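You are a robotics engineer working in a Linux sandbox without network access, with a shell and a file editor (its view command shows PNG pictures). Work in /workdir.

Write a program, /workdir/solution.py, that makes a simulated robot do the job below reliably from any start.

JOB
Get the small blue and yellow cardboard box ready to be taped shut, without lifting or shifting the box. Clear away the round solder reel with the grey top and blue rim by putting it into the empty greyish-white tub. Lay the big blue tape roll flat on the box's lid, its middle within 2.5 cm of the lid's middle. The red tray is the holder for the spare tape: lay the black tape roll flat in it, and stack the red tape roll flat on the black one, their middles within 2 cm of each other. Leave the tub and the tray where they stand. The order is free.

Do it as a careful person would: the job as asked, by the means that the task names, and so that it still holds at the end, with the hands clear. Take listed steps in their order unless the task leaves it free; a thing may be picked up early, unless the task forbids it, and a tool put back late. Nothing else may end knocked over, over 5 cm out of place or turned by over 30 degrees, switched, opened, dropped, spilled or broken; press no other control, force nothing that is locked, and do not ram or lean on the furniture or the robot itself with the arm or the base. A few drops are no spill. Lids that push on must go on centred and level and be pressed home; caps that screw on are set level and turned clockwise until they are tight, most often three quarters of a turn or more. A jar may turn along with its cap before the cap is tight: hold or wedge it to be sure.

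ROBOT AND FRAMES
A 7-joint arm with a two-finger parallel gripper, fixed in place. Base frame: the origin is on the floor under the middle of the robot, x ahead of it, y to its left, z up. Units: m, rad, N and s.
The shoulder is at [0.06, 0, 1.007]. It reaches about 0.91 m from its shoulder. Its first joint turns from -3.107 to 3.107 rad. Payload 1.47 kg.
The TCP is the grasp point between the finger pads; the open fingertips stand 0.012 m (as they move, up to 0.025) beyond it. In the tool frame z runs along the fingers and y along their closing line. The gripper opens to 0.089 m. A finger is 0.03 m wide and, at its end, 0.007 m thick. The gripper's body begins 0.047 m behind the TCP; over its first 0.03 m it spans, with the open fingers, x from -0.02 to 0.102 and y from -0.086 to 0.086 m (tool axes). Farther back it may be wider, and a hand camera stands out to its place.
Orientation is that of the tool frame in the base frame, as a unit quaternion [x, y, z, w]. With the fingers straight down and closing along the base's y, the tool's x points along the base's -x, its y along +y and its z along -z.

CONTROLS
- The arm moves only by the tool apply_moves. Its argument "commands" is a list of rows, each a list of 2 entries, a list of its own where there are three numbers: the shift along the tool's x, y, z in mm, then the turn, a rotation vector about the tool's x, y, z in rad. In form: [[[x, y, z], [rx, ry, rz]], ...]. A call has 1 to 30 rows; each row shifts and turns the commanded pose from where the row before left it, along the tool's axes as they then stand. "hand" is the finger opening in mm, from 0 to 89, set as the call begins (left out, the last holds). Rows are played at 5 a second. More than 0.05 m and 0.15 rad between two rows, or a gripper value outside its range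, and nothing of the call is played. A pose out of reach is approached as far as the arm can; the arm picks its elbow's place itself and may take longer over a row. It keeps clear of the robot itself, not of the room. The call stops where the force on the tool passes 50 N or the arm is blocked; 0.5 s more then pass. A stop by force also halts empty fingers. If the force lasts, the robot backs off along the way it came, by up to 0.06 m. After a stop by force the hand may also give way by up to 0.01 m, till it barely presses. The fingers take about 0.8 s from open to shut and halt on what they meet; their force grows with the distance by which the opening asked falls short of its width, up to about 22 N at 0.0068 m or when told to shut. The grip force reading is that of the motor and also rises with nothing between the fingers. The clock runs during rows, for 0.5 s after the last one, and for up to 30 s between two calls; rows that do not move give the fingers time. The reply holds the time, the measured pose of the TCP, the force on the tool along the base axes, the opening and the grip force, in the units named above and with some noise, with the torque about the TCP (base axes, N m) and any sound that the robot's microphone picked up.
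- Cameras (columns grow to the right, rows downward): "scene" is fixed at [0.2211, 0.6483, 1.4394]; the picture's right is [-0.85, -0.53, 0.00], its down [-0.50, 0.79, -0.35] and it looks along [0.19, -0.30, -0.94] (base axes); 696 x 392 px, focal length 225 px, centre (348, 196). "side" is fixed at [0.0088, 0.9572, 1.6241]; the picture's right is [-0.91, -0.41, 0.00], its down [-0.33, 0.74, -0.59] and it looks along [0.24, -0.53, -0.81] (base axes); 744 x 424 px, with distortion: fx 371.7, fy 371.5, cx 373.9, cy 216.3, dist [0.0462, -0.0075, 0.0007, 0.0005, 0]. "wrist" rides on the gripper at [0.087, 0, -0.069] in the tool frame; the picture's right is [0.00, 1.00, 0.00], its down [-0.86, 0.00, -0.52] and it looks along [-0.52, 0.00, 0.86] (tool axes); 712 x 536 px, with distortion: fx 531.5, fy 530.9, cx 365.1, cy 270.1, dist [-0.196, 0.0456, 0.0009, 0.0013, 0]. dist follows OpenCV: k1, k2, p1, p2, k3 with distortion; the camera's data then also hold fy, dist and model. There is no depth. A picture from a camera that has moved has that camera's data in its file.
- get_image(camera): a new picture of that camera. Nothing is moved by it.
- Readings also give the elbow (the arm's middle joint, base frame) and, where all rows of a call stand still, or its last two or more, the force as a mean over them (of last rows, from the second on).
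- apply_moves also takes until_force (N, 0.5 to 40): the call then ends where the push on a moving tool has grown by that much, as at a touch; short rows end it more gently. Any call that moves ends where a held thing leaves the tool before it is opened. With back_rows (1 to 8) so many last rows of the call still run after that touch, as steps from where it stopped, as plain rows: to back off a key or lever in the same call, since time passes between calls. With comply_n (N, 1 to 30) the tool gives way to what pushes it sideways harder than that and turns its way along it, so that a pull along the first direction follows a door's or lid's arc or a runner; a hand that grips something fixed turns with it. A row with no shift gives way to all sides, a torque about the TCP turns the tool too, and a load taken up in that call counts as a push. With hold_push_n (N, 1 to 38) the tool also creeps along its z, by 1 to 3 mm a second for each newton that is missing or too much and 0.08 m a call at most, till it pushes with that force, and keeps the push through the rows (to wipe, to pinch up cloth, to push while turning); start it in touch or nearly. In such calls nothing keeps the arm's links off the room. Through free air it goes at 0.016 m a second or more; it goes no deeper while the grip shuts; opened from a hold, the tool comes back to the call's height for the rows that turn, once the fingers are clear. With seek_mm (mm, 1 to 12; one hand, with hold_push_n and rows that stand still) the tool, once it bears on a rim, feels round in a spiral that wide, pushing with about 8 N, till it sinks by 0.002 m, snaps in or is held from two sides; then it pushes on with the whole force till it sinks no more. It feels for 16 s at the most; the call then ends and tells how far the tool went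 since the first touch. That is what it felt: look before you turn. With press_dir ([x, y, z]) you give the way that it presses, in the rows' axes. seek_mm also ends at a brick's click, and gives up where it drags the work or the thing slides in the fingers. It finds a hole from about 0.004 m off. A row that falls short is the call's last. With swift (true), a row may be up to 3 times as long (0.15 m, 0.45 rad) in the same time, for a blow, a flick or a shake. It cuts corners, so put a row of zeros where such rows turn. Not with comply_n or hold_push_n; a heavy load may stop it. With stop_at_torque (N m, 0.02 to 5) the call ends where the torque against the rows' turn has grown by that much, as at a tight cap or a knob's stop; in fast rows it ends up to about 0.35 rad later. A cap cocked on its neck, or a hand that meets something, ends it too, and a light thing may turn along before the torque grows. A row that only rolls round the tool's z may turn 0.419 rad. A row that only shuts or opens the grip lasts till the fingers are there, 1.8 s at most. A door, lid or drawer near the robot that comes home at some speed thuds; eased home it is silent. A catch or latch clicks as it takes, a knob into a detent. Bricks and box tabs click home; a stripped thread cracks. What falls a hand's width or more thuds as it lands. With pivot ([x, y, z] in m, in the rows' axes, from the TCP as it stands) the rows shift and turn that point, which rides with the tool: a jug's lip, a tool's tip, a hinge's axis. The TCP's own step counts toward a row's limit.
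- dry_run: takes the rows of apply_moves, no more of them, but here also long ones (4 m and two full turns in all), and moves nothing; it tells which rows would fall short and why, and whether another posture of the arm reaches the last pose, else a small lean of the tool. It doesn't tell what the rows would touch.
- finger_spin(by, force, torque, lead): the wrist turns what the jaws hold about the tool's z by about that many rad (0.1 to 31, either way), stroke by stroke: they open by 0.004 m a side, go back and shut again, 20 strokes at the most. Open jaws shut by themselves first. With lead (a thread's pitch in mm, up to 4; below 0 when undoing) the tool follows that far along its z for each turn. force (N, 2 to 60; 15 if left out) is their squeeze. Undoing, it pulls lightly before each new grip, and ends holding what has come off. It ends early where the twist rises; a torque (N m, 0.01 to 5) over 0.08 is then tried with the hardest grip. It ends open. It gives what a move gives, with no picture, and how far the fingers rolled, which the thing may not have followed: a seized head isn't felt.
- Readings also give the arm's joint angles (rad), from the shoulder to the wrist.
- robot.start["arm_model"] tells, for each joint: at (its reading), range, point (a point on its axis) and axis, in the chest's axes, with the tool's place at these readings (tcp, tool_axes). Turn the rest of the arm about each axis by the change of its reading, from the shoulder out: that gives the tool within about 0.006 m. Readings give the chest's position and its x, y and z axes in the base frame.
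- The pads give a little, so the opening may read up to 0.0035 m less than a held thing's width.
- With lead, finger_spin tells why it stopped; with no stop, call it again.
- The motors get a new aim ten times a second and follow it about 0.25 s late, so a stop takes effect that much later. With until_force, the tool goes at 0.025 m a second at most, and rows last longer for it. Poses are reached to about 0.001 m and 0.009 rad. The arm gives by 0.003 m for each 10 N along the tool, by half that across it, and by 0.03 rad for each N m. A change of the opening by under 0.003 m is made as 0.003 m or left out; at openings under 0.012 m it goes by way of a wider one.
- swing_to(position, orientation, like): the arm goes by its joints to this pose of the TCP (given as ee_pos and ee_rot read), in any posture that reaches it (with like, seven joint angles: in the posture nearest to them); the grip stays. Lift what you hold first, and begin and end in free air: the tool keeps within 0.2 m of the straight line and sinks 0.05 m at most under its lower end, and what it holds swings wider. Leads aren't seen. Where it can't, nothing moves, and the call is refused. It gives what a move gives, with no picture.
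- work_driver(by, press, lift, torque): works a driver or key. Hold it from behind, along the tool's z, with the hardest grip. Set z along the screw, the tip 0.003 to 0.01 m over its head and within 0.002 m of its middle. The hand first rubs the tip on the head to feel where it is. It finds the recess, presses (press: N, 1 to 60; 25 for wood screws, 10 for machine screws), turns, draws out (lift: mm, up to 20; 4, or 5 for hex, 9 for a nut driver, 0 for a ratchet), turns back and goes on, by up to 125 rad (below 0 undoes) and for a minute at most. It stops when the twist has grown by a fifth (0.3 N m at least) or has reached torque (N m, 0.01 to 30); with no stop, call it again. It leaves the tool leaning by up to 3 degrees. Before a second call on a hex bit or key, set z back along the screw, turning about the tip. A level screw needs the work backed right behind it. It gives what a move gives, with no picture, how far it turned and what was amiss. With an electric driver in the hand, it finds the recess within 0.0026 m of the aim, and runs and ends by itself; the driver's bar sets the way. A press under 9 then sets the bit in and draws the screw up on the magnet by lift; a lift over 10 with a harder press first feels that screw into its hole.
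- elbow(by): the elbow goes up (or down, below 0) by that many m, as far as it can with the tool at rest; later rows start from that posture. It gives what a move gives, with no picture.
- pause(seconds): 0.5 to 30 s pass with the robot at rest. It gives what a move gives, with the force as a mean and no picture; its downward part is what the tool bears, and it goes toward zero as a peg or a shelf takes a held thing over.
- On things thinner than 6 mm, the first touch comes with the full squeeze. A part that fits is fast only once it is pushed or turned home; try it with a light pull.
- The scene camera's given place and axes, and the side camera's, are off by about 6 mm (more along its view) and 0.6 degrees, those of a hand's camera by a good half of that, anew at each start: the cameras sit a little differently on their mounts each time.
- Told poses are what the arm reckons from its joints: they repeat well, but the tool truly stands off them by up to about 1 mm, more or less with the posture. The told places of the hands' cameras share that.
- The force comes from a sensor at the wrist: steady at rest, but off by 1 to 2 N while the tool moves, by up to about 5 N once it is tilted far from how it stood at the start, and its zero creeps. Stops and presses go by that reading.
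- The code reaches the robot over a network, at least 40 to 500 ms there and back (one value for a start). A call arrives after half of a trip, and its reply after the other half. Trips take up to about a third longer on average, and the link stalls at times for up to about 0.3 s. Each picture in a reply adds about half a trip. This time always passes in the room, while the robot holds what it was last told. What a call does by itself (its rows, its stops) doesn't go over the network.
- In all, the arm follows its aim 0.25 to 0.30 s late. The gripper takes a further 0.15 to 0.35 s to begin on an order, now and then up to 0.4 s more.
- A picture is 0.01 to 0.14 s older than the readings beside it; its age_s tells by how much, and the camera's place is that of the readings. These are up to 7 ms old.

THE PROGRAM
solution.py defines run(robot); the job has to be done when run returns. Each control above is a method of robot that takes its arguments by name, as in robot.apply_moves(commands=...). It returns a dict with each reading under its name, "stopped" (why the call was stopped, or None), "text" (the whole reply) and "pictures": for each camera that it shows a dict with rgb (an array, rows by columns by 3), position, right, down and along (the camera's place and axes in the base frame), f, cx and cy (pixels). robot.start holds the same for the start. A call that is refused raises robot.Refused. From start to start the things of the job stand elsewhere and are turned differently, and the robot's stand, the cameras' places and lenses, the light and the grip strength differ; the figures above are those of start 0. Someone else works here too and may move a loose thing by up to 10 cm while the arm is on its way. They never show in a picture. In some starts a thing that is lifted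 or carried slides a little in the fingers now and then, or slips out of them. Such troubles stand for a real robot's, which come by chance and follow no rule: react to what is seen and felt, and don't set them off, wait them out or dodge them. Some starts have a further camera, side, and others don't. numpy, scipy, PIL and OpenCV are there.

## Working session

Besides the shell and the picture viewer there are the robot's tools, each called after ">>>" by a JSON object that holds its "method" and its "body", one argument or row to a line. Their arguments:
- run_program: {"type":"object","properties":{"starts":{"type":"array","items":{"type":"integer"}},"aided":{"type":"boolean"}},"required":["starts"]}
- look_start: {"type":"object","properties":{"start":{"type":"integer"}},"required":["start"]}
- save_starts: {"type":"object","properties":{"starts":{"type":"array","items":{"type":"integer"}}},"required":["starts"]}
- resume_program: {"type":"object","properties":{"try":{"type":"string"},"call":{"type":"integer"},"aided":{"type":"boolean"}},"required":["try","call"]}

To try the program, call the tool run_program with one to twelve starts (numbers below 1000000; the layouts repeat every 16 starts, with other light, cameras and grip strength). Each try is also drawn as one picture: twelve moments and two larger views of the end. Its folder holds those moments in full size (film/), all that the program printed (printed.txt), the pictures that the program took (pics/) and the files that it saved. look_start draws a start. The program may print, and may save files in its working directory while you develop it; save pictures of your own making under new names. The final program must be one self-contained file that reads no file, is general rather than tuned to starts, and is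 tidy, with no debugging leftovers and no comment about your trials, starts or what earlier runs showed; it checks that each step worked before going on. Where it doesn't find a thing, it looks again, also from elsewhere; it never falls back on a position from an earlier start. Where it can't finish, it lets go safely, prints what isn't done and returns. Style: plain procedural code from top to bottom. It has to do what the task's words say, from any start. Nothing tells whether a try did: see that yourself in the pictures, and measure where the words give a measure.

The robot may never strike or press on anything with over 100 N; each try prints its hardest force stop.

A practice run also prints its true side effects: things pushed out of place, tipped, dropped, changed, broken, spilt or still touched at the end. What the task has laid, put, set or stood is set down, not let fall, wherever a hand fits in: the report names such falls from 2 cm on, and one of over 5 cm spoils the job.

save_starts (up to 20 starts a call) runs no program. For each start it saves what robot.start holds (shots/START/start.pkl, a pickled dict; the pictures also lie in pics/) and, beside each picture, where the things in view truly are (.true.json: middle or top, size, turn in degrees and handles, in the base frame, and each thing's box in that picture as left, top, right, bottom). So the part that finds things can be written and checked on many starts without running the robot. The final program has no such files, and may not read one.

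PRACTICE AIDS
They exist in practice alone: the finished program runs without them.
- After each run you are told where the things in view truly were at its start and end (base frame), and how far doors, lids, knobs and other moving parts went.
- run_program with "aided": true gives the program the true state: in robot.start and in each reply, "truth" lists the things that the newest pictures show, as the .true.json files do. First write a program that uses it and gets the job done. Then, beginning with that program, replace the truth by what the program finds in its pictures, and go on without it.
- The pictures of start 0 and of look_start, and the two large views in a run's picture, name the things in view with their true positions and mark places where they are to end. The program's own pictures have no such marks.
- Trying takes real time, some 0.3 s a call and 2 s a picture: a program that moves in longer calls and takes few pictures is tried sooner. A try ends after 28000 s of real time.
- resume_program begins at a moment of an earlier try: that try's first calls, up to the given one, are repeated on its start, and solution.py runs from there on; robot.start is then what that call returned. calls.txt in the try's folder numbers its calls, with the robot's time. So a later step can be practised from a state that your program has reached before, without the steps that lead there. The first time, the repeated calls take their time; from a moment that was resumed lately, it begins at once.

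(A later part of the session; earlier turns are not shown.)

>>> {"method": "run_program", "body": {
  "starts": [16,17,18,19,20,21,22,23],
  "aided": true
}}

```text
start 16: the program ran to its end; ended at 38 s after 28 calls; force stops 0; side effects: none; picture: runs/004_start16/film.png
truly, at the start (base frame, m): solder reel middle [0.424, 0.495, 0.762], turned 135.0 degrees; white parts tub middle [0.169, 0.8, 0.75], turned 77.0 degrees; blue tape roll middle [0.207, 0.52, 0.735], turned 48.0 degrees; flux paste box middle [0.424, 0.495, 0.735], turned 135.0 degrees; insulating tape middle [0.609, 0.118, 0.729], turned 82.0 degrees; red parts tray top [0.494, 0.316, 0.724], turned 102.0 degrees; insulating tape middle [0.701, 0.176, 0.729], turned 105.0 degrees; lid middle [0.587, 0.523, 0.863], turned -45.0 degrees; lid middle [0.636, 0.474, 0.863], turned -45.0 degrees; red parts tray middle [0.494, 0.316, 0.729], turned 102.0 degrees; alcohol bottle middle [0.587, 0.523, 0.794], turned -45.0 degrees; distilled water bottle middle [0.636, 0.474, 0.794], turned -45.0 degrees; glass dish middle [0.528, 0.578, 0.737], turned 135.0 degrees
truly, at the end (base frame, m): solder reel middle [0.424, 0.495, 0.762], turned 135.0 degrees; white parts tub middle [0.169, 0.8, 0.75], turned 77.0 degrees; blue tape roll middle [0.207, 0.52, 0.735], turned 48.0 degrees; flux paste box middle [0.424, 0.495, 0.735], turned 135.0 degrees; insulating tape middle [0.609, 0.118, 0.729], turned 82.0 degrees; red parts tray top [0.494, 0.316, 0.724], turned 102.0 degrees; insulating tape middle [0.701, 0.176, 0.729], turned 105.0 degrees; open tin of tip tinner middle [0.166, 1.001, 0.726], turned 135.0 degrees; yellow power board middle [0.4, 0.785, 0.736],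 turned 143.0 degrees; soldering iron middle [0.154, 1.08, 0.765], turned -135.0 degrees; cellulose tip sponge middle [0.258, 1.029, 0.731]; steel sponge dish middle [0.258, 1.029, 0.728], turned 135.0 degrees; board scrubbing brush middle [0.387, 0.677, 0.728], turned 135.0 degrees; scorched short fuse middle [0.422, 0.715, 0.725], turned 143.0 degrees; iron stand middle [0.149, 1.075, 0.752], turned 135.0 degrees; dusting brush middle [0.455, 0.887, 0.746], turned -93.0 degrees
48  0.0069 -0.0008] t 7.5 [0.817, -0.134, 0.304, 1.967, 0.056, 0.757, -0.035] None
goq [0.489  0.36   1.115  0.6981 0.54  ] err [ 0.5151 -0.4611 -0.2   ] [-0.002  -0.0058  0.0055] t 10.0 [0.588, -0.117, 0.105, 1.953, 0.017, 0.77, -0.009] None
goq [0.6009 0.1449 1.115  0.2618 0.54  ] err [0.9815 0.2613 1.4   ] [ 0.0019  0.0012 -0.0062] t 12.5 [0.361, -0.117, -0.094, 1.953, -0.017, 0.764, 0.007] None
goq [0.609  0.118  0.92   0.2117 0.    ] err [ 0.6  0.8 -0.4] [-0.0024  0.0038 -0.0008] t 14.8 [0.391, 0.351, -0.204, 1.733, 0.079, 1.063, -0.052] None
goq [0.701 0.176 0.92  0.268 0.   ] err [-0.7  0.3 -0.1] [ 0.0031 -0.0077  0.0011] t 16.8 [0.358, 0.761, -0.154, 1.086, 0.11, 1.309, -0.051] None
goq [0.494  0.316  0.92   0.6293 0.    ] err [ 0.5 -0.5 -1.1] [-0.0044  0.007  -0.0009] t 20.0 [0.639, 0.26, -0.01, 1.857, -0.002, 1.018, -0.002] None
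goq [0.494  0.316  0.88   0.6293 0.    ] err [ 0.5 -0.7 -0.4] [-0.0038 -0.0012 -0.0009] t 21.2 [0.635, 0.314, -0.007, 1.897, -0.002, 0.932, 0.0] None
goq [0.494  0.316  0.92   0.6293 0.    ] err [-0.1  0.2  0.8] [ 0.0044 -0.0007 -0.0009] t 22.6 [0.63, 0.264, -0.002, 1.845, 0.007, 1.033, -0.005] None
goq [0.424  0.495  0.92   0.9367 0.    ] err [ 0.6  1.  -0.6] [-0.0009  0.0018  0.0032] t 24.6 [0.866, 0.536, 0.096, 1.449, -0.056, 1.159, 0.037] None
goq [0.424  0.495  0.88   0.9367 0.    ] err [ 0.5 -0.6  0.4] [ 0.0009 -0.0018 -0.004 ] t 25.9 [0.859, 0.569, 0.098, 1.513, -0.059, 1.065, 0.03] None
goq [0.424  0.495  0.92   0.9367 0.    ] err [-0.9  0.1 -0.1] [ 0.0009 -0.0018  0.005 ] t 27.5 [0.86, 0.532, 0.103, 1.454, -0.056, 1.161, 0.038] None
goq [0.207  0.52   0.92   1.2953 0.    ] err [ 0.3 -1.1 -0.4] [ 0.0004  0.0028 -0.0033] t 29.5 [1.037, 0.281, 0.286, 1.84, -0.093, 1.031, 0.061] None
goq [0.207  0.52   0.85   1.2953 0.    ] err [-0.4  0.1 -0.3] [ 0.0028 -0.0004 -0.0017] t 30.8 [1.044, 0.38, 0.276, 1.913, -0.133, 0.866, 0.091] None
goq [0.207  0.52   0.92   1.2953 0.    ] err [0.  0.2 1.2] [-0.0016 -0.0012  0.0011] t 32.5 [1.028, 0.288, 0.298, 1.824, -0.099, 1.047, 0.07] None
goq [0.169  0.8    0.92   1.4354 0.4968] err [ 0.2  0.6 -0.6] [-0.0024  0.0001  0.0012] t 35.0 [1.321, 1.0, 0.243, 0.873, -0.269, 0.794, 0.11] None
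goq [0.169  0.8    0.88   1.4354 0.4968] err [ 0.7 -0.1  0.1] [-0.0028  0.0004  0.0026] t 36.3 [1.316, 1.026, 0.232, 0.939, -0.279, 0.702, 0.124] None
goq [0.169  0.8    0.92   1.4354 0.4968] err [ 0.3 -0.1  1.5] [ 0.0022  0.0031 -0.0048] t 37.7 [1.316, 0.993, 0.248, 0.881, -0.267, 0.791, 0.099] None

start 17: the program ran to its end; ended at 32 s after 28 calls; force stops 0; side effects: none; picture: runs/004_start17/film.png
truly, at the start (base frame, m): solder reel middle [0.389, 0.46, 0.762], turned 135.0 degrees; white parts tub middle [0.326, 0.556, 0.75], turned 170.0 degrees; blue tape roll middle [0.213, 0.473, 0.735], turned -130.0 degrees; flux paste box middle [0.389, 0.46, 0.735], turned 135.0 degrees; insulating tape middle [0.716, 0.142, 0.729], turned 8.0 degrees; red parts tray top [0.518, 0.335, 0.724], turned 17.0 degrees; insulating tape middle [0.718, 0.353, 0.729], turned -161.0 degrees; board scrubbing brush middle [0.351, 0.641, 0.728], turned 135.0 degrees; scorched short fuse middle [0.387, 0.68, 0.725], turned 143.0 degrees; lid middle [0.552, 0.488, 0.863], turned -45.0 degrees; yellow power board middle [0.365, 0.749, 0.736], turned 143.0 degrees; glass dish middle [0.493, 0.542, 0.737], turned 135.0 degrees
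truly, at the end (base frame, m): solder reel middle [0.389, 0.46, 0.762], turned 135.0 degrees; white parts tub middle [0.326, 0.556, 0.75], turned 170.0 degrees; blue tape roll middle [0.213, 0.473, 0.735], turned -130.0 degrees; flux paste box middle [0.389, 0.46, 0.735], turned 135.0 degrees; insulating tape middle [0.716, 0.142, 0.729], turned 8.0 degrees; red parts tray top [0.518, 0.335, 0.724], turned 17.0 degrees; insulating tape middle [0.718, 0.353, 0.729], turned -161.0 degrees; board scrubbing brush middle [0.351, 0.641, 0.728], turned 135.0 degrees; scorched short fuse middle [0.387, 0.68, 0.725], turned 143.0 degrees; lid middle [0.552, 0.488, 0.863], turned -45.0 degrees; glass dish middle [0.493, 0.542, 0.737], turned 135.0 degrees; alcohol bottle middle [0.552, 0.488, 0.794], turned -45.0 degrees; yellow power board middle [0.365, 0.749, 0.736], turned 143.0 degrees; lid middle [0.601, 0.438, 0.863], turned -45.0 degrees; wire clip jaw middle [0.556, 0.677, 0.726], turned to -0.0 degrees (shut 0.0, open 26.0); distilled water bottle middle [0.601, 0.438, 0.794], turned -45.0 degrees
truly, parts that move: wire clip jaw turns from 0 (shut) to 26 (open) degrees: -0 at the start, -0 to -0 on the way, -0 at the end
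.    ] [-0.0033 -0.0013  0.0036] t 5.7 [1.122, -0.124, 0.01, 1.962, -0.003, 0.763, 0.005] None
goq [0.489  0.36   1.115  0.6981 0.54  ] err [ 0.1151 -0.4611  0.2   ] [0.0003 0.0034 0.0009] t 8.0 [0.988, -0.129, -0.276, 1.965, -0.054, 0.754, 0.037] None
goq [0.6009 0.1449 1.115  0.2618 0.54  ] err [-0.5185 -0.2387  1.1   ] [-0.0026  0.005   0.0008] t 10.3 [0.735, -0.138, -0.443, 1.962, -0.101, 0.761, 0.07] None
goq [0.716  0.142  0.92   0.2132 0.    ] err [-0.4  1.2 -0.7] [-0.002  -0.0002 -0.0053] t 12.6 [0.456, 0.826, -0.44, 1.031, 0.325, 1.347, -0.147] None
goq [0.718  0.353  0.92   0.4924 0.2602] err [0.6 0.1 0.4] [ 0.0045 -0.0004  0.004 ] t 14.8 [0.674, 0.909, -0.367, 0.944, 0.337, 1.075, -0.133] None
goq [0.518  0.335  0.92   0.6315 0.    ] err [-0.2  0.2  0.2] [-0.0019 -0.0006  0.0032] t 16.9 [0.946, 0.386, -0.367, 1.7, 0.15, 1.084, -0.096] None
goq [0.518  0.335  0.88   0.6315 0.    ] err [ 0.1 -0.8 -0.6] [-0.0013 -0.0025 -0.005 ] t 17.9 [0.97, 0.438, -0.394, 1.756, 0.194, 0.988, -0.133] None
goq [0.518  0.335  0.92   0.6315 0.    ] err [0.7 0.4 1.3] [-0.0006  0.0019  0.0032] t 19.1 [0.972, 0.391, -0.4, 1.696, 0.166, 1.086, -0.105] None
goq [0.389  0.46   0.92   0.9499 0.    ] err [-1.4  0.3 -0.7] [-0.0009  0.0018 -0.0033] t 20.8 [1.157, 0.363, -0.237, 1.717, 0.093, 1.068, -0.063] None
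goq [0.389  0.46   0.88   0.9499 0.    ] err [ 0.4 -0.6 -1. ] [-0.0009  0.0018 -0.0015] t 21.8 [1.175, 0.414, -0.26, 1.77, 0.124, 0.972, -0.084] None
goq [0.389  0.46   0.92   0.9499 0.    ] err [0.3 0.2 1.6] [ 0.0072 -0.0008  0.0074] t 23.1 [1.168, 0.37, -0.258, 1.705, 0.113, 1.082, -0.07] None
goq [0.213 0.473 0.92  1.258 0.   ] err [-0.6 -0.8 -0.3] [-0.006  -0.0019 -0.0035] t 24.8 [1.342, 0.136, -0.086, 2.018, 0.009, 0.99, -0.009] None
goq [0.213 0.473 0.85  1.258 0.   ] err [ 0.7  0.  -0.6] [ 0.004  -0.0021 -0.0046] t 26.1 [1.391, 0.248, -0.141, 2.094, 0.052, 0.806, -0.042] None
goq [0.213 0.473 0.92  1.258 0.   ] err [-0.3  0.1  0.3] [0.0009 0.0056 0.0054] t 27.5 [1.386, 0.134, -0.131, 2.019, 0.021, 0.984, -0.009] None
goq [0.326  0.556  0.92   1.1246 0.    ] err [ 0.1  0.2 -1.1] [-0.0019 -0.0083  0.0002] t 29.1 [1.243, 0.552, -0.159, 1.429, 0.087, 1.176, -0.049] None
goq [0.326  0.556  0.88   1.1246 0.    ] err [-0.1 -0.3  0.5] [-0.0055  0.0013  0.0002] t 30.2 [1.241, 0.576, -0.148, 1.504, 0.087, 1.066, -0.051] None
goq [0.326  0.556  0.92   1.1246 0.    ] err [ 0.4 -0.5  0.2] [0.0023 0.0038 0.0002] t 31.5 [1.258, 0.541, -0.182, 1.447, 0.106, 1.159, -0.063] None

start 18: the program ran to its end; ended at 37 s after 28 calls; force stops 0; side effects: none; picture: runs/004_start18/film.png
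truly, at the start (base frame, m): solder reel middle [0.354, 0.566, 0.762], turned 135.0 degrees; white parts tub middle [0.083, 0.752, 0.75], turned 105.0 degrees; blue tape roll middle [0.268, 0.647, 0.735], turned 55.0 degrees; flux paste box middle [0.354, 0.566, 0.735], turned 135.0 degrees; insulating tape middle [0.701, 0.231, 0.729], turned -60.0 degrees; red parts tray top [0.402, 0.425, 0.724], turned 39.0 degrees; insulating tape middle [0.648, 0.095, 0.729], turned 32.0 degrees; red parts tray middle [0.402, 0.425, 0.729], turned 39.0 degrees; lid middle [0.516, 0.594, 0.863], turned -45.0 degrees
truly, at the end (base frame, m): solder reel middle [0.354, 0.566, 0.762], turned 135.0 degrees; white parts tub middle [0.083, 0.752, 0.75], turned 105.0 degrees; blue tape roll middle [0.268, 0.647, 0.735], turned 55.0 degrees; flux paste box middle [0.354, 0.566, 0.735], turned 135.0 degrees; insulating tape middle [0.701, 0.231, 0.729], turned -60.0 degrees; red parts tray top [0.402, 0.425, 0.724], turned 39.0 degrees; insulating tape middle [0.648, 0.095, 0.729], turned 32.0 degrees; board scrubbing brush middle [0.316, 0.747, 0.728], turned 135.0 degrees; yellow power board middle [0.329, 0.856, 0.736], turned 143.0 degrees; scorched short fuse middle [0.351, 0.786, 0.725], turned 143.0 degrees; dusting brush middle [0.384, 0.958, 0.746], turned -93.0 degrees; glass dish middle [0.458, 0.648, 0.737], turned 135.0 degrees
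truly, parts that move: wire clip jaw turns from 0 (shut) to 26 (open) degrees: -0 at the start, -0 to -0 on the way, -0 at the end
.0023  0.0033 -0.0019] t 6.0 [1.101, -0.122, 0.03, 1.962, 0.005, 0.761, -0.007] None
goq [0.489  0.36   1.115  0.6981 0.54  ] err [-0.4849 -0.4611 -0.7   ] [-0.0004 -0.0058 -0.0006] t 8.5 [0.956, -0.122, -0.244, 1.958, -0.052, 0.768, 0.037] None
goq [0.6009 0.1449 1.115  0.2618 0.54  ] err [-0.9185  0.1613  0.2   ] [0.0023 0.004  0.0063] t 11.0 [0.705, -0.138, -0.417, 1.967, -0.087, 0.757, 0.066] None
goq [0.701  0.231  0.92   0.3459 0.0053] err [-0.6 -0.5 -1.3] [-0.0043 -0.004  -0.0038] t 13.4 [0.531, 0.866, -0.365, 0.946, 0.276, 1.37, -0.119] None
goq [0.648  0.095  0.92   0.1602 0.    ] err [-0.1  0.3  1.1] [0.0057 0.0045 0.    ] t 15.4 [0.553, 0.506, -0.497, 1.557, 0.262, 1.14, -0.162] None
goq [0.402  0.425  0.92   0.8932 0.    ] err [ 0.5 -0.3 -1.1] [-0.0037 -0.0062  0.0044] t 18.7 [1.028, 0.302, -0.15, 1.799, 0.047, 1.051, -0.03] None
goq [0.402  0.425  0.88   0.8932 0.    ] err [-0.2  0.3 -0.4] [ 0.      0.     -0.0046] t 19.8 [1.065, 0.346, -0.19, 1.861, 0.08, 0.942, -0.058] None
goq [0.402  0.425  0.92   0.8932 0.    ] err [0.1 0.  0.6] [-0.0009  0.0018 -0.0046] t 21.2 [1.061, 0.295, -0.188, 1.808, 0.063, 1.042, -0.047] None
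goq [0.354  0.566  0.92   1.0917 0.    ] err [ 1.   0.  -0.5] [ 0.0014 -0.0062  0.0051] t 23.7 [1.14, 0.634, -0.072, 1.292, 0.049, 1.223, -0.024] None
goq [0.354  0.566  0.88   1.0917 0.    ] err [0.2 0.7 0.1] [0.0041 0.0048 0.0023] t 25.5 [1.162, 0.654, -0.099, 1.374, 0.07, 1.112, -0.038] None
goq [0.354  0.566  0.92   1.0917 0.    ] err [-0.2  0.   0.1] [-0.0048  0.0041  0.0023] t 27.1 [1.162, 0.623, -0.098, 1.309, 0.056, 1.21, -0.026] None
goq [0.268  0.647  0.92   1.2597 0.    ] err [-0.2 -0.8  0.2] [-0.0009 -0.0056 -0.0001] t 28.7 [1.274, 0.838, -0.028, 0.946, 0.021, 1.363, -0.009] None
goq [0.268  0.647  0.85   1.2597 0.    ] err [ 0.1  0.7 -0.9] [ 0.0084 -0.0013 -0.0073] t 30.0 [1.265, 0.874, -0.014, 1.087, 0.021, 1.182, -0.019] None
goq [0.268  0.647  0.92   1.2597 0.    ] err [-0.5 -0.3  1.1] [-0.0056  0.0009  0.0027] t 31.6 [1.269, 0.827, -0.014, 0.962, 0.007, 1.349, 0.0] None
goq [0.083  0.752  0.92   1.5402 0.2822] err [-0.6  0.7 -0.7] [-0.0019 -0.0012  0.0034] t 33.7 [1.527, 0.89, 0.028, 0.948, -0.026, 1.025, 0.014] None
goq [0.083  0.752  0.88   1.5402 0.2822] err [ 1.  -0.5  0.4] [ 0.0039  0.0002 -0.0072] t 34.9 [1.518, 0.904, 0.035, 1.033, -0.03, 0.92, 0.005] None
goq [0.083  0.752  0.92   1.5402 0.2822] err [0.2 0.3 0.8] [-0.0018  0.0016  0.0034] t 37.1 [1.522, 0.883, 0.035, 0.958, -0.033, 1.018, 0.016] None

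start 19: the program ran to its end; ended at 33 s after 28 calls; force stops 0; side effects: none; picture: runs/004_start19/film.png
truly, at the start (base frame, m): solder reel middle [0.318, 0.46, 0.762], turned 135.0 degrees; white parts tub middle [0.074, 0.753, 0.75], turned 112.0 degrees; blue tape roll middle [0.129, 0.594, 0.735], turned 38.0 degrees; flux paste box middle [0.318, 0.46, 0.735], turned 135.0 degrees; insulating tape middle [0.626, 0.112, 0.729], turned 15.0 degrees; red parts tray top [0.409, 0.362, 0.724], turned -152.0 degrees; insulating tape middle [0.501, 0.218, 0.729], turned 176.0 degrees; lid middle [0.481, 0.488, 0.863], turned -45.0 degrees; lid middle [0.53, 0.438, 0.863], turned -45.0 degrees; red parts tray middle [0.409, 0.362, 0.729], turned -152.0 degrees; alcohol bottle middle [0.481, 0.488, 0.794], turned -45.0 degrees; distilled water bottle middle [0.53, 0.438, 0.794], turned -45.0 degrees; glass dish middle [0.422, 0.542, 0.737], turned 135.0 degrees; board scrubbing brush middle [0.281, 0.641, 0.728], turned 135.0 degrees; scorched short fuse middle [0.316, 0.68, 0.725], turned 143.0 degrees
truly, at the end (base frame, m): solder reel middle [0.318, 0.46, 0.762], turned 135.0 degrees; white parts tub middle [0.074, 0.753, 0.75], turned 112.0 degrees; blue tape roll middle [0.129, 0.594, 0.735], turned 38.0 degrees; flux paste box middle [0.318, 0.46, 0.735], turned 135.0 degrees; insulating tape middle [0.626, 0.112, 0.729], turned 15.0 degrees; red parts tray top [0.409, 0.362, 0.724], turned -152.0 degrees; insulating tape middle [0.501, 0.218, 0.729], turned 176.0 degrees; yellow power board middle [0.294, 0.749, 0.736], turned 143.0 degrees; open tin of tip tinner middle [0.06, 0.965, 0.726], turned 135.0 degrees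; board scrubbing brush middle [0.281, 0.641, 0.728], turned 135.0 degrees; cellulose tip sponge middle [0.152, 0.993, 0.731]; scorched short fuse middle [0.316, 0.68, 0.725], turned 143.0 degrees; soldering iron middle [0.047, 1.044, 0.765], turned -135.0 degrees; steel sponge dish middle [0.152, 0.993, 0.728], turned 135.0 degrees; dusting brush middle [0.349, 0.852, 0.746], turned -93.0 degrees; iron stand middle [0.042, 1.039, 0.752], turned 135.0 degrees
truly, parts that move: wire clip jaw turns from 0 (shut) to 26 (open) degrees: -0 at the start, -0 to -0 on the way, -0 at the end
  0.0015  0.0011] t 5.9 [0.915, -0.124, 0.208, 1.963, 0.038, 0.759, -0.026] None
goq [0.489  0.36   1.115  0.6981 0.54  ] err [ 0.2151  0.3389 -0.2   ] [ 0.0074  0.0032 -0.0011] t 8.3 [0.684, -0.119, 0.012, 1.962, 0.014, 0.757, -0.014] None
goq [0.6009 0.1449 1.115  0.2618 0.54  ] err [-0.5185 -0.9387  1.5   ] [-0.0054  0.0006 -0.002 ] t 10.7 [0.524, -0.127, -0.246, 1.96, -0.061, 0.763, 0.04] None
goq [0.626  0.112  0.92   0.1954 0.    ] err [-0.3  0.9 -0.5] [ 0.002   0.0002 -0.001 ] t 12.9 [0.415, 0.407, -0.262, 1.658, 0.117, 1.091, -0.075] None
goq [0.501  0.218  0.92   0.4591 0.    ] err [ 0.  -0.3  0.5] [-0.0015 -0.0024  0.0031] t 15.0 [0.595, 0.124, -0.141, 2.03, 0.019, 0.991, -0.01] None
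goq [0.409  0.362  0.92   0.8037 0.    ] err [-0.7  0.3  0.2] [ 0.0011  0.0026 -0.0019] t 17.0 [0.761, 0.154, 0.045, 1.995, -0.009, 0.993, 0.005] None
goq [0.409  0.362  0.88   0.8037 0.    ] err [ 0.9 -0.3 -0.6] [-0.0037 -0.0016 -0.0001] t 18.0 [0.822, 0.213, -0.019, 2.04, 0.002, 0.89, -0.003] None
goq [0.409  0.362  0.92   0.8037 0.    ] err [-0.4  0.2  1.1] [ 0.0011  0.0026 -0.0019] t 19.3 [0.817, 0.152, -0.012, 1.993, 0.003, 0.993, -0.003] None
goq [0.318  0.46   0.92   1.0596 0.    ] err [ 0.4  0.6 -0.5] [ 0.001  -0.0017  0.0035] t 20.9 [0.948, 0.239, 0.12, 1.883, -0.031, 1.023, 0.026] None
goq [0.318  0.46   0.88   1.0596 0.    ] err [ 0.2 -0.7 -0.1] [ 0.002  -0.0035 -0.0037] t 22.0 [0.944, 0.286, 0.122, 1.939, -0.04, 0.922, 0.023] None
goq [0.318  0.46   0.92   1.0596 0.    ] err [-0.4  0.5  0.3] [0.0007 0.0027 0.0008] t 23.4 [0.939, 0.234, 0.131, 1.89, -0.035, 1.016, 0.026] None
goq [0.129  0.594  0.92   1.4552 0.    ] err [-0.  -0.4 -0.7] [-0.0028  0.0002  0.0047] t 25.5 [1.244, 0.483, 0.264, 1.548, -0.136, 1.129, 0.089] None
goq [0.129  0.594  0.85   1.4552 0.    ] err [0.7 0.  0.2] [ 0.      0.     -0.0024] t 26.7 [1.244, 0.562, 0.257, 1.634, -0.166, 0.969, 0.099] None
goq [0.129  0.594  0.92   1.4552 0.    ] err [-1.1 -0.1  0.5] [-0.0013  0.0015 -0.0024] t 28.2 [1.236, 0.482, 0.278, 1.546, -0.141, 1.131, 0.086] None
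goq [0.074  0.753  0.92   1.5522 0.2852] err [ 0.8 -0.1 -0.8] [-0.001  -0.0044  0.0055] t 29.8 [1.414, 0.906, 0.272, 0.942, -0.25, 1.037, 0.105] None
goq [0.074  0.753  0.88   1.5522 0.2852] err [-0.2  0.8  0.2] [ 0.0036  0.0014 -0.0066] t 31.1 [1.403, 0.925, 0.271, 1.025, -0.26, 0.93, 0.105] None
goq [0.074  0.753  0.92   1.5522 0.2852] err [ 0.  -0.8  0.1] [0.0008 0.003  0.003 ] t 32.5 [1.408, 0.894, 0.276, 0.965, -0.251, 1.023, 0.105] None

start 20: the program ran to its end; ended at 32 s after 28 calls; force stops 0; side effects: none; picture: runs/004_start20/film.png
truly, at the start (base frame, m): solder reel middle [0.354, 0.566, 0.762], turned 135.0 degrees; white parts tub middle [0.071, 0.808, 0.75], turned 61.0 degrees; blue tape roll middle [0.088, 0.652, 0.735], turned -33.0 degrees; flux paste box middle [0.354, 0.566, 0.735], turned 135.0 degrees; insulating tape middle [0.614, 0.461, 0.729], turned 128.0 degrees; red parts tray top [0.397, 0.385, 0.724], turned -148.0 degrees; insulating tape middle [0.558, 0.226, 0.729], turned 88.0 degrees; red parts tray middle [0.397, 0.385, 0.729], turned -148.0 degrees; lid middle [0.566, 0.544, 0.863], turned -45.0 degrees
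truly, at the end (base frame, m): solder reel middle [0.354, 0.566, 0.762], turned 135.0 degrees; white parts tub middle [0.071, 0.808, 0.75], turned 61.0 degrees; blue tape roll middle [0.088, 0.652, 0.735], turned -33.0 degrees; flux paste box middle [0.354, 0.566, 0.735], turned 135.0 degrees; insulating tape middle [0.614, 0.461, 0.729], turned 128.0 degrees; red parts tray top [0.397, 0.385, 0.724], turned -148.0 degrees; insulating tape middle [0.558, 0.226, 0.729], turned 88.0 degrees; yellow power board middle [0.329, 0.856, 0.736], turned 143.0 degrees; open tin of tip tinner middle [0.095, 1.071, 0.726], turned 135.0 degrees; board scrubbing brush middle [0.316, 0.747, 0.728], turned 135.0 degrees; scorched short fuse middle [0.351, 0.786, 0.725], turned 143.0 degrees; soldering iron middle [0.083, 1.15, 0.765], turned -135.0 degrees; cellulose tip sponge middle [0.187, 1.099, 0.731]; steel sponge dish middle [0.187, 1.1, 0.728], turned 135.0 degrees; iron stand middle [0.078, 1.146, 0.752], turned 135.0 degrees; dusting brush middle [0.384, 0.958, 0.746], turned -93.0 degrees
78  0.0008  0.0052] t 5.8 [1.126, -0.124, 0.009, 1.963, -0.009, 0.763, 0.012] None
goq [0.489  0.36   1.115  0.6981 0.54  ] err [ 0.6151  0.6389 -0.2   ] [ 0.0006 -0.0017 -0.0022] t 7.9 [0.883, -0.117, -0.175, 1.955, -0.033, 0.764, 0.021] None
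goq [0.6009 0.1449 1.115  0.2618 0.54  ] err [-0.2185 -0.0387 -0.7   ] [ 0.0085  0.0023 -0.0003] t 10.1 [0.637, -0.129, -0.356, 1.965, -0.061, 0.756, 0.038] None
goq [0.614  0.461  0.92   0.694  0.1588] err [ 2.  -0.8 -2.4] [ 0.0003 -0.0011  0.0023] t 13.0 [0.773, 0.869, -0.161, 0.949, 0.134, 1.173, -0.054] None
goq [0.558 0.226 0.92  0.426 0.   ] err [-1.  -0.2  1.9] [-0.0035 -0.0028  0.005 ] t 15.1 [0.714, 0.307, -0.321, 1.796, 0.106, 1.058, -0.066] None
goq [0.397  0.385  0.92   0.8518 0.    ] err [-0.8 -0.6 -0.2] [-0.0028 -0.0035 -0.0021] t 17.2 [0.948, 0.183, -0.099, 1.955, 0.017, 1.007, -0.012] None
goq [0.397  0.385  0.88   0.8518 0.    ] err [ 0.3  0.1 -0.4] [0.003  0.0079 0.0005] t 18.2 [0.937, 0.234, -0.093, 2.016, 0.031, 0.885, -0.023] None
goq [0.397  0.385  0.92   0.8518 0.    ] err [-0.6  0.4  0.6] [-0.0036 -0.0017  0.0005] t 19.3 [0.937, 0.183, -0.089, 1.953, 0.016, 1.007, -0.01] None
goq [0.354  0.566  0.92   1.0917 0.    ] err [-0.3 -0.1 -0.4] [ 0.0038 -0.0024 -0.0066] t 21.1 [1.098, 0.625, -0.01, 1.304, 0.009, 1.215, -0.01] None
goq [0.354  0.566  0.88   1.0917 0.    ] err [ 0.1 -0.1 -0.6] [-0.0034 -0.0021  0.0051] t 22.1 [1.1, 0.656, -0.009, 1.37, 0.002, 1.117, 0.003] None
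goq [0.354  0.566  0.92   1.0917 0.    ] err [0.  0.1 0.9] [ 0.0024  0.0038 -0.0039] t 23.3 [1.091, 0.621, 0.0, 1.307, 0.003, 1.211, -0.007] None
goq [0.088  0.652  0.92   1.5279 0.    ] err [-0.3  0.2 -0.6] [-0.0001 -0.0028  0.0052] t 25.7 [1.443, 0.696, 0.133, 1.192, -0.089, 1.26, 0.049] None
goq [0.088  0.652  0.85   1.5279 0.    ] err [ 0.3  0.1 -0.2] [ 0.0014 -0.0014 -0.0033] t 26.9 [1.435, 0.752, 0.136, 1.304, -0.103, 1.096, 0.049] None
goq [0.088  0.652  0.92   1.5279 0.    ] err [-0.2 -0.3  0.1] [-0.0013  0.0071 -0.0033] t 28.2 [1.433, 0.686, 0.148, 1.213, -0.101, 1.244, 0.047] None
goq [0.071  0.808  0.92   1.5572 0.4995] err [ 0.3 -0.5 -0.3] [-0.0025 -0.0109  0.0003] t 29.8 [1.489, 0.997, 0.145, 0.859, -0.159, 0.803, 0.065] None
goq [0.071  0.808  0.88   1.5572 0.4995] err [0.3 0.9 0.9] [0.0003 0.0097 0.0011] t 30.9 [1.484, 1.016, 0.141, 0.949, -0.168, 0.675, 0.075] None
goq [0.071  0.808  0.92   1.5572 0.4995] err [ 0.   0.2 -0.5] [ 0.0027 -0.0024  0.0031] t 32.2 [1.484, 0.991, 0.152, 0.874, -0.159, 0.787, 0.065] None

start 21: the program ran to its end; ended at 33 s after 28 calls; force stops 0; side effects: none; picture: runs/004_start21/film.png
truly, at the start (base frame, m): solder reel middle [0.354, 0.495, 0.762], turned 135.0 degrees; white parts tub middle [0.152, 0.773, 0.75], turned -47.0 degrees; blue tape roll middle [0.17, 0.518, 0.735], turned 106.0 degrees; flux paste box middle [0.354, 0.495, 0.735], turned 135.0 degrees; insulating tape middle [0.646, 0.383, 0.729], turned 82.0 degrees; red parts tray top [0.448, 0.338, 0.724], turned 78.0 degrees; insulating tape middle [0.514, 0.179, 0.729], turned 67.0 degrees; red parts tray middle [0.448, 0.338, 0.729], turned 78.0 degrees
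truly, at the end (base frame, m): solder reel middle [0.354, 0.495, 0.762], turned 135.0 degrees; white parts tub middle [0.152, 0.773, 0.75], turned -47.0 degrees; blue tape roll middle [0.17, 0.518, 0.735], turned 106.0 degrees; flux paste box middle [0.354, 0.495, 0.735], turned 135.0 degrees; insulating tape middle [0.646, 0.383, 0.729], turned 82.0 degrees; red parts tray top [0.448, 0.338, 0.724], turned 78.0 degrees; insulating tape middle [0.514, 0.179, 0.729], turned 67.0 degrees; yellow power board middle [0.329, 0.785, 0.736], turned 143.0 degrees; board scrubbing brush middle [0.316, 0.677, 0.728], turned 135.0 degrees; scorched short fuse middle [0.351, 0.715, 0.725], turned 143.0 degrees; open tin of tip tinner middle [0.095, 1.001, 0.726], turned 135.0 degrees; dusting brush middle [0.384, 0.887, 0.746], turned -93.0 degrees; cellulose tip sponge middle [0.187, 1.029, 0.731]; steel sponge dish middle [0.187, 1.029, 0.728], turned 135.0 degrees; soldering iron middle [0.083, 1.08, 0.765], turned -135.0 degrees; iron stand middle [0.078, 1.075, 0.752], turned 135.0 degrees
truly, parts that move: wire clip jaw turns from 0 (shut) to 26 (open) degrees: -0 at the start, -0 to -0 on the way, -0 at the end
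0.0015 -0.005 ] t 6.1 [1.321, -0.122, -0.178, 1.96, -0.035, 0.763, 0.019] None
goq [0.489  0.36   1.115  0.6981 0.54  ] err [ 0.0151 -0.6611 -0.5   ] [ 0.0008  0.0032 -0.001 ] t 8.5 [1.066, -0.131, -0.349, 1.965, -0.072, 0.757, 0.047] None
goq [0.6009 0.1449 1.115  0.2618 0.54  ] err [-0.6185 -0.7387 -0.7   ] [-0.0005 -0.0047  0.0057] t 10.6 [0.883, -0.145, -0.585, 1.96, -0.131, 0.77, 0.096] None
goq [0.646  0.383  0.92   0.5789 0.0782] err [-0.5  1.3  0.1] [ 0.0008  0.0034 -0.0019] t 13.2 [0.78, 0.873, -0.393, 0.956, 0.314, 1.281, -0.129] None
goq [0.514  0.179  0.92   0.3756 0.    ] err [-0.2 -0.5  0.7] [-0.0039 -0.0007 -0.0028] t 15.4 [0.949, 0.127, -0.593, 2.051, 0.082, 0.984, -0.065] None
goq [0.448  0.338  0.92   0.7166 0.    ] err [0.8 0.4 0.4] [-0.0012 -0.0026  0.0017] t 17.2 [1.08, 0.211, -0.387, 1.934, 0.091, 1.016, -0.063] None
goq [0.448  0.338  0.88   0.7166 0.    ] err [-0.3 -0.3 -0.6] [0.0063 0.0002 0.0017] t 18.2 [1.131, 0.269, -0.445, 1.997, 0.154, 0.908, -0.11] None
goq [0.448  0.338  0.92   0.7166 0.    ] err [-0.8 -0.1  0.8] [-0.0002  0.0063  0.0035] t 19.4 [1.138, 0.206, -0.447, 1.948, 0.105, 1.005, -0.072] None
goq [0.354  0.495  0.92   1.0348 0.    ] err [-0.6  0.1 -1.2] [-0.0032 -0.0064 -0.0034] t 21.4 [1.25, 0.41, -0.253, 1.653, 0.108, 1.1, -0.073] None
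goq [0.354  0.495  0.88   1.0348 0.    ] err [-0.2 -0.1 -0.1] [-0.0027  0.0007 -0.0034] t 22.4 [1.271, 0.449, -0.276, 1.717, 0.14, 0.993, -0.093] None
goq [0.354  0.495  0.92   1.0348 0.    ] err [ 1.2 -0.1  1.1] [ 0.0052  0.003  -0.0034] t 23.6 [1.26, 0.405, -0.274, 1.66, 0.127, 1.093, -0.087] None
goq [0.17   0.518  0.92   1.3615 0.    ] err [-1.   0.6 -0.6] [ 0.0041 -0.0018  0.0061] t 25.5 [1.45, 0.246, -0.096, 1.873, 0.031, 1.026, -0.016] None
goq [0.17   0.518  0.85   1.3615 0.    ] err [ 1.  -0.2  0.4] [-0.0059 -0.0022 -0.0039] t 26.8 [1.492, 0.34, -0.141, 1.957, 0.056, 0.85, -0.044] None
goq [0.17   0.518  0.92   1.3615 0.    ] err [-0.1 -0.3  0. ] [ 0.0028 -0.0003  0.0061] t 28.1 [1.48, 0.241, -0.131, 1.88, 0.04, 1.023, -0.024] None
goq [0.152  0.773  0.92   1.4523 0.384 ] err [-0.4  0.   1.2] [-0.0009 -0.0005 -0.0033] t 30.3 [1.491, 0.922, -0.073, 0.934, 0.072, 0.904, -0.03] None
goq [0.152  0.773  0.88   1.4523 0.384 ] err [-0.1 -0.4 -3.5] [-0.001  -0.0032 -0.0033] t 31.3 [1.489, 0.955, -0.066, 1.002, 0.07, 0.808, -0.031] None
goq [0.152  0.773  0.92   1.4523 0.384 ] err [0.3 0.2 3. ] [ 0.006   0.0035 -0.0005] t 32.7 [1.48, 0.918, -0.059, 0.934, 0.066, 0.904, -0.031] None

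start 22: the program ran to its end; ended at 37 s after 28 calls; force stops 0; side effects: none; picture: runs/004_start22/film.png
truly, at the start (base frame, m): solder reel middle [0.389, 0.46, 0.762], turned 135.0 degrees; white parts tub middle [0.126, 0.617, 0.75], turned 101.0 degrees; blue tape roll middle [0.284, 0.569, 0.735], turned 84.0 degrees; flux paste box middle [0.389, 0.46, 0.735], turned 135.0 degrees; insulating tape middle [0.687, 0.37, 0.729], turned -178.0 degrees; red parts tray top [0.602, 0.265, 0.724], turned 152.0 degrees; insulating tape middle [0.522, 0.144, 0.729], turned 137.0 degrees; lid middle [0.601, 0.438, 0.863], turned -45.0 degrees; red parts tray middle [0.602, 0.265, 0.729], turned 152.0 degrees; lid middle [0.552, 0.488, 0.863], turned -45.0 degrees; distilled water bottle middle [0.601, 0.438, 0.794], turned -45.0 degrees; alcohol bottle middle [0.552, 0.488, 0.794], turned -45.0 degrees
truly, at the end (base frame, m): solder reel middle [0.389, 0.46, 0.762], turned 135.0 degrees; white parts tub middle [0.126, 0.617, 0.75], turned 101.0 degrees; blue tape roll middle [0.284, 0.569, 0.735], turned 84.0 degrees; flux paste box middle [0.389, 0.46, 0.735], turned 135.0 degrees; insulating tape middle [0.687, 0.37, 0.729], turned -178.0 degrees; red parts tray top [0.602, 0.265, 0.724], turned 152.0 degrees; insulating tape middle [0.522, 0.144, 0.729], turned 137.0 degrees; board scrubbing brush middle [0.351, 0.641, 0.728], turned 135.0 degrees; yellow power board middle [0.365, 0.749, 0.736], turned 143.0 degrees; open tin of tip tinner middle [0.131, 0.965, 0.726], turned 135.0 degrees; dusting brush middle [0.419, 0.852, 0.746], turned -93.0 degrees; glass dish middle [0.493, 0.542, 0.737], turned 135.0 degrees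; cellulose tip sponge middle [0.223, 0.993, 0.731]; steel sponge dish middle [0.223, 0.993, 0.728], turned 135.0 degrees; lid middle [0.552, 0.488, 0.863], turned -45.0 degrees
truly, parts that move: wire clip jaw turns from 0 (shut) to 26 (open) degrees: -0 at the start, -0 to -0 on the way, -0 at the end
0.0013] t 6.2 [1.447, -0.122, -0.297, 1.955, -0.063, 0.764, 0.04] None
goq [0.489  0.36   1.115  0.6981 0.54  ] err [0.7151 0.2389 0.2   ] [ 0.0045 -0.0044 -0.0039] t 8.9 [1.257, -0.134, -0.527, 1.953, -0.101, 0.77, 0.065] None
goq [0.6009 0.1449 1.115  0.2618 0.54  ] err [-0.7185 -0.1387 -0.7   ] [ 0.0044 -0.0006  0.0009] t 11.5 [1.049, -0.168, -0.735, 1.962, -0.175, 0.77, 0.12] None
goq [0.687  0.37   0.92   0.5331 0.1873] err [ 1.   0.2 -0.2] [-0.0064  0.002   0.0041] t 14.4 [0.784, 0.916, -0.504, 0.944, 0.428, 1.175, -0.164] None
goq [0.522  0.144  0.92   0.3021 0.    ] err [ 0.2 -1.3 -0.1] [ 0.0043 -0.0014 -0.0071] t 17.1 [1.035, 0.133, -0.761, 2.065, 0.113, 0.986, -0.094] None
goq [0.602  0.265  0.92   0.4548 0.    ] err [ 0.8  0.3 -0.3] [-0.0067  0.0025  0.007 ] t 19.5 [0.93, 0.572, -0.623, 1.506, 0.344, 1.173, -0.199] None
goq [0.602  0.265  0.88   0.4548 0.    ] err [-0.5 -0.1 -0.4] [ 0.0033 -0.0054 -0.0032] t 20.6 [0.913, 0.609, -0.592, 1.559, 0.372, 1.093, -0.229] None
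goq [0.602  0.265  0.92   0.4548 0.    ] err [ 0.1 -0.9  1.1] [ 0.0039  0.0009 -0.0032] t 22.3 [0.911, 0.56, -0.602, 1.51, 0.335, 1.173, -0.206] None
goq [0.389  0.46   0.92   0.9499 0.    ] err [ 0.5  1.4 -1.8] [-0.0054  0.0017  0.003 ] t 24.8 [1.325, 0.396, -0.436, 1.707, 0.18, 1.079, -0.113] None
goq [0.389  0.46   0.88   0.9499 0.    ] err [ 0.4 -0.4 -0.5] [ 0.0001 -0.0045  0.003 ] t 26.0 [1.337, 0.445, -0.45, 1.758, 0.225, 0.995, -0.145] None
goq [0.389  0.46   0.92   0.9499 0.    ] err [-0.4  0.4  0.7] [ 0.0035  0.0063 -0.0042] t 27.6 [1.339, 0.386, -0.454, 1.717, 0.192, 1.075, -0.131] None
goq [0.284  0.569  0.92   1.1958 0.    ] err [ 0.6  0.5 -1. ] [-0.0027 -0.0067  0.0048] t 29.4 [1.461, 0.555, -0.353, 1.452, 0.197, 1.178, -0.113] None
goq [0.284  0.569  0.85   1.1958 0.    ] err [ 0.  -0.8  0. ] [ 0.0056 -0.0011 -0.0052] t 30.8 [1.443, 0.613, -0.316, 1.56, 0.22, 1.004, -0.14] None
goq [0.284  0.569  0.92   1.1958 0.    ] err [-0.5  0.6  0.2] [-0.0001  0.0072  0.0048] t 32.5 [1.443, 0.536, -0.323, 1.475, 0.178, 1.154, -0.099] None
goq [0.126  0.617  0.92   1.4642 0.    ] err [-0.4 -0.3  0.3] [-0.0045 -0.004  -0.0005] t 34.5 [1.637, 0.567, -0.234, 1.408, 0.131, 1.185, -0.077] None
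goq [0.126  0.617  0.88   1.4642 0.    ] err [ 0.   0.1 -0.8] [0.0016 0.0042 0.001 ] t 35.8 [1.628, 0.597, -0.216, 1.482, 0.141, 1.073, -0.084] None
goq [0.126  0.617  0.92   1.4642 0.    ] err [0.2 0.  0.6] [-0.0016 -0.0042 -0.0005] t 37.3 [1.623, 0.565, -0.215, 1.408, 0.12, 1.183, -0.07] None

start 23: the program ran to its end; ended at 33 s after 28 calls; force stops 0; side effects: none; picture: runs/004_start23/film.png
truly, at the start (base frame, m): solder reel middle [0.318, 0.46, 0.762], turned 135.0 degrees; white parts tub middle [0.078, 0.611, 0.75], turned 127.0 degrees; blue tape roll middle [0.153, 0.508, 0.735], turned 158.0 degrees; flux paste box middle [0.318, 0.46, 0.735], turned 135.0 degrees; insulating tape middle [0.561, 0.345, 0.729], turned 80.0 degrees; red parts tray top [0.362, 0.256, 0.724], turned 64.0 degrees; insulating tape middle [0.458, 0.153, 0.729], turned 5.0 degrees; red parts tray middle [0.362, 0.256, 0.729], turned 64.0 degrees; lid middle [0.53, 0.438, 0.863], turned -45.0 degrees; lid middle [0.481, 0.488, 0.863], turned -45.0 degrees
truly, at the end (base frame, m): solder reel middle [0.318, 0.46, 0.762], turned 135.0 degrees; white parts tub middle [0.078, 0.611, 0.75], turned 127.0 degrees; blue tape roll middle [0.153, 0.508, 0.735], turned 158.0 degrees; flux paste box middle [0.318, 0.46, 0.735], turned 135.0 degrees; insulating tape middle [0.561, 0.345, 0.729], turned 80.0 degrees; red parts tray top [0.362, 0.256, 0.724], turned 64.0 degrees; insulating tape middle [0.458, 0.153, 0.729], turned 5.0 degrees; board scrubbing brush middle [0.281, 0.641, 0.728], turned 135.0 degrees; yellow power board middle [0.294, 0.749, 0.736], turned 143.0 degrees; glass dish middle [0.422, 0.542, 0.737], turned 135.0 degrees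; dusting brush middle [0.349, 0.852, 0.746], turned -93.0 degrees; open tin of tip tinner middle [0.06, 0.965, 0.726], turned 135.0 degrees; lid middle [0.481, 0.488, 0.863], turned -45.0 degrees; cellulose tip sponge middle [0.152, 0.993, 0.731]; steel sponge dish middle [0.152, 0.993, 0.728], turned 135.0 degrees; alcohol bottle middle [0.481, 0.488, 0.794], turned -45.0 degrees
76 0.1   ] [ 0.007   0.0044 -0.0022] t 6.5 [0.848, -0.122, 0.269, 1.96, 0.065, 0.756, -0.049] None
goq [0.489  0.36   1.115  0.6981 0.54  ] err [-0.0849 -1.7611  0.4   ] [-0.0009  0.0033  0.0051] t 8.6 [0.618, -0.124, 0.073, 1.965, 0.014, 0.759, -0.007] None
goq [0.6009 0.1449 1.115  0.2618 0.54  ] err [0.3815 0.4613 1.5   ] [-0.0029  0.0008 -0.0034] t 10.8 [0.485, -0.122, -0.209, 1.957, -0.047, 0.763, 0.03] None
goq [0.561 0.345 0.92  0.603 0.   ] err [0.7 0.1 0.1] [-0.0044  0.0007  0.    ] t 13.9 [0.628, 0.511, -0.033, 1.484, 0.014, 1.148, -0.009] None
goq [0.458 0.153 0.92  0.367 0.   ] err [-0.4 -0.6 -0.5] [ 0.      0.     -0.0011] t 16.0 [0.497, -0.089, -0.129, 2.283, -0.014, 0.948, 0.009] None
goq [0.362  0.256  0.92   0.7031 0.    ] err [ 0.2 -0.6  0.7] [ 0.0056  0.0021 -0.0036] t 17.8 [0.654, -0.19, 0.042, 2.386, 0.017, 0.946, -0.019] None
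goq [0.362  0.256  0.88   0.7031 0.    ] err [0.5 0.4 0. ] [-0.0031 -0.0033  0.0071] t 18.8 [0.651, -0.117, 0.054, 2.438, 0.005, 0.824, 0.005] None
goq [0.362  0.256  0.92   0.7031 0.    ] err [-0.8 -0.6  0.6] [-0.0019 -0.0007 -0.0011] t 19.9 [0.649, -0.19, 0.054, 2.384, 0.01, 0.949, -0.009] None
goq [0.318  0.46   0.92   1.0596 0.    ] err [0.  0.5 0.4] [ 0.0024  0.0037 -0.0037] t 21.8 [0.909, 0.234, 0.162, 1.89, -0.044, 1.016, 0.026] None
goq [0.318  0.46   0.88   1.0596 0.    ] err [ 0.1 -0.6 -0.2] [ 0.0024  0.0037 -0.0037] t 22.8 [0.908, 0.283, 0.162, 1.948, -0.056, 0.911, 0.037] None
goq [0.318  0.46   0.92   1.0596 0.    ] err [-0.4  0.6  0. ] [-0.0042 -0.0048  0.0052] t 24.1 [0.908, 0.243, 0.169, 1.878, -0.052, 1.031, 0.045] None
goq [0.153  0.508  0.92   1.3897 0.    ] err [-0.7 -0.4  0.1] [-0.0015 -0.0013  0.0003] t 25.7 [1.07, 0.209, 0.344, 1.936, -0.084, 1.011, 0.061] None
goq [0.153  0.508  0.85   1.3897 0.    ] err [ 0.1  0.5 -0.4] [0.     0.     0.0031] t 26.9 [1.077, 0.316, 0.332, 2.014, -0.138, 0.834, 0.099] None
goq [0.153  0.508  0.92   1.3897 0.    ] err [ 0.2 -0.3  0.4] [ 0.0041 -0.0018 -0.0069] t 28.4 [1.052, 0.211, 0.358, 1.932, -0.082, 1.014, 0.051] None
goq [0.078  0.611  0.92   1.5413 0.    ] err [0.1 0.  0.1] [-0.0027  0.0057  0.0045] t 30.0 [1.239, 0.546, 0.398, 1.475, -0.227, 1.159, 0.138] None
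goq [0.078  0.611  0.88   1.5413 0.    ] err [ 0.1 -0.4 -0.1] [ 0.0028 -0.     -0.004 ] t 31.2 [1.262, 0.581, 0.358, 1.529, -0.22, 1.07, 0.126] None
goq [0.078  0.611  0.92   1.5413 0.    ] err [0.  1.  0.1] [-0.0028  0.      0.0045] t 33.1 [1.267, 0.55, 0.367, 1.461, -0.209, 1.168, 0.129] None
```

```bash
cd /workdir; sed -i "s/^    print('goq'.*$/    pass/" solution.py
```

```text
(no output)
```

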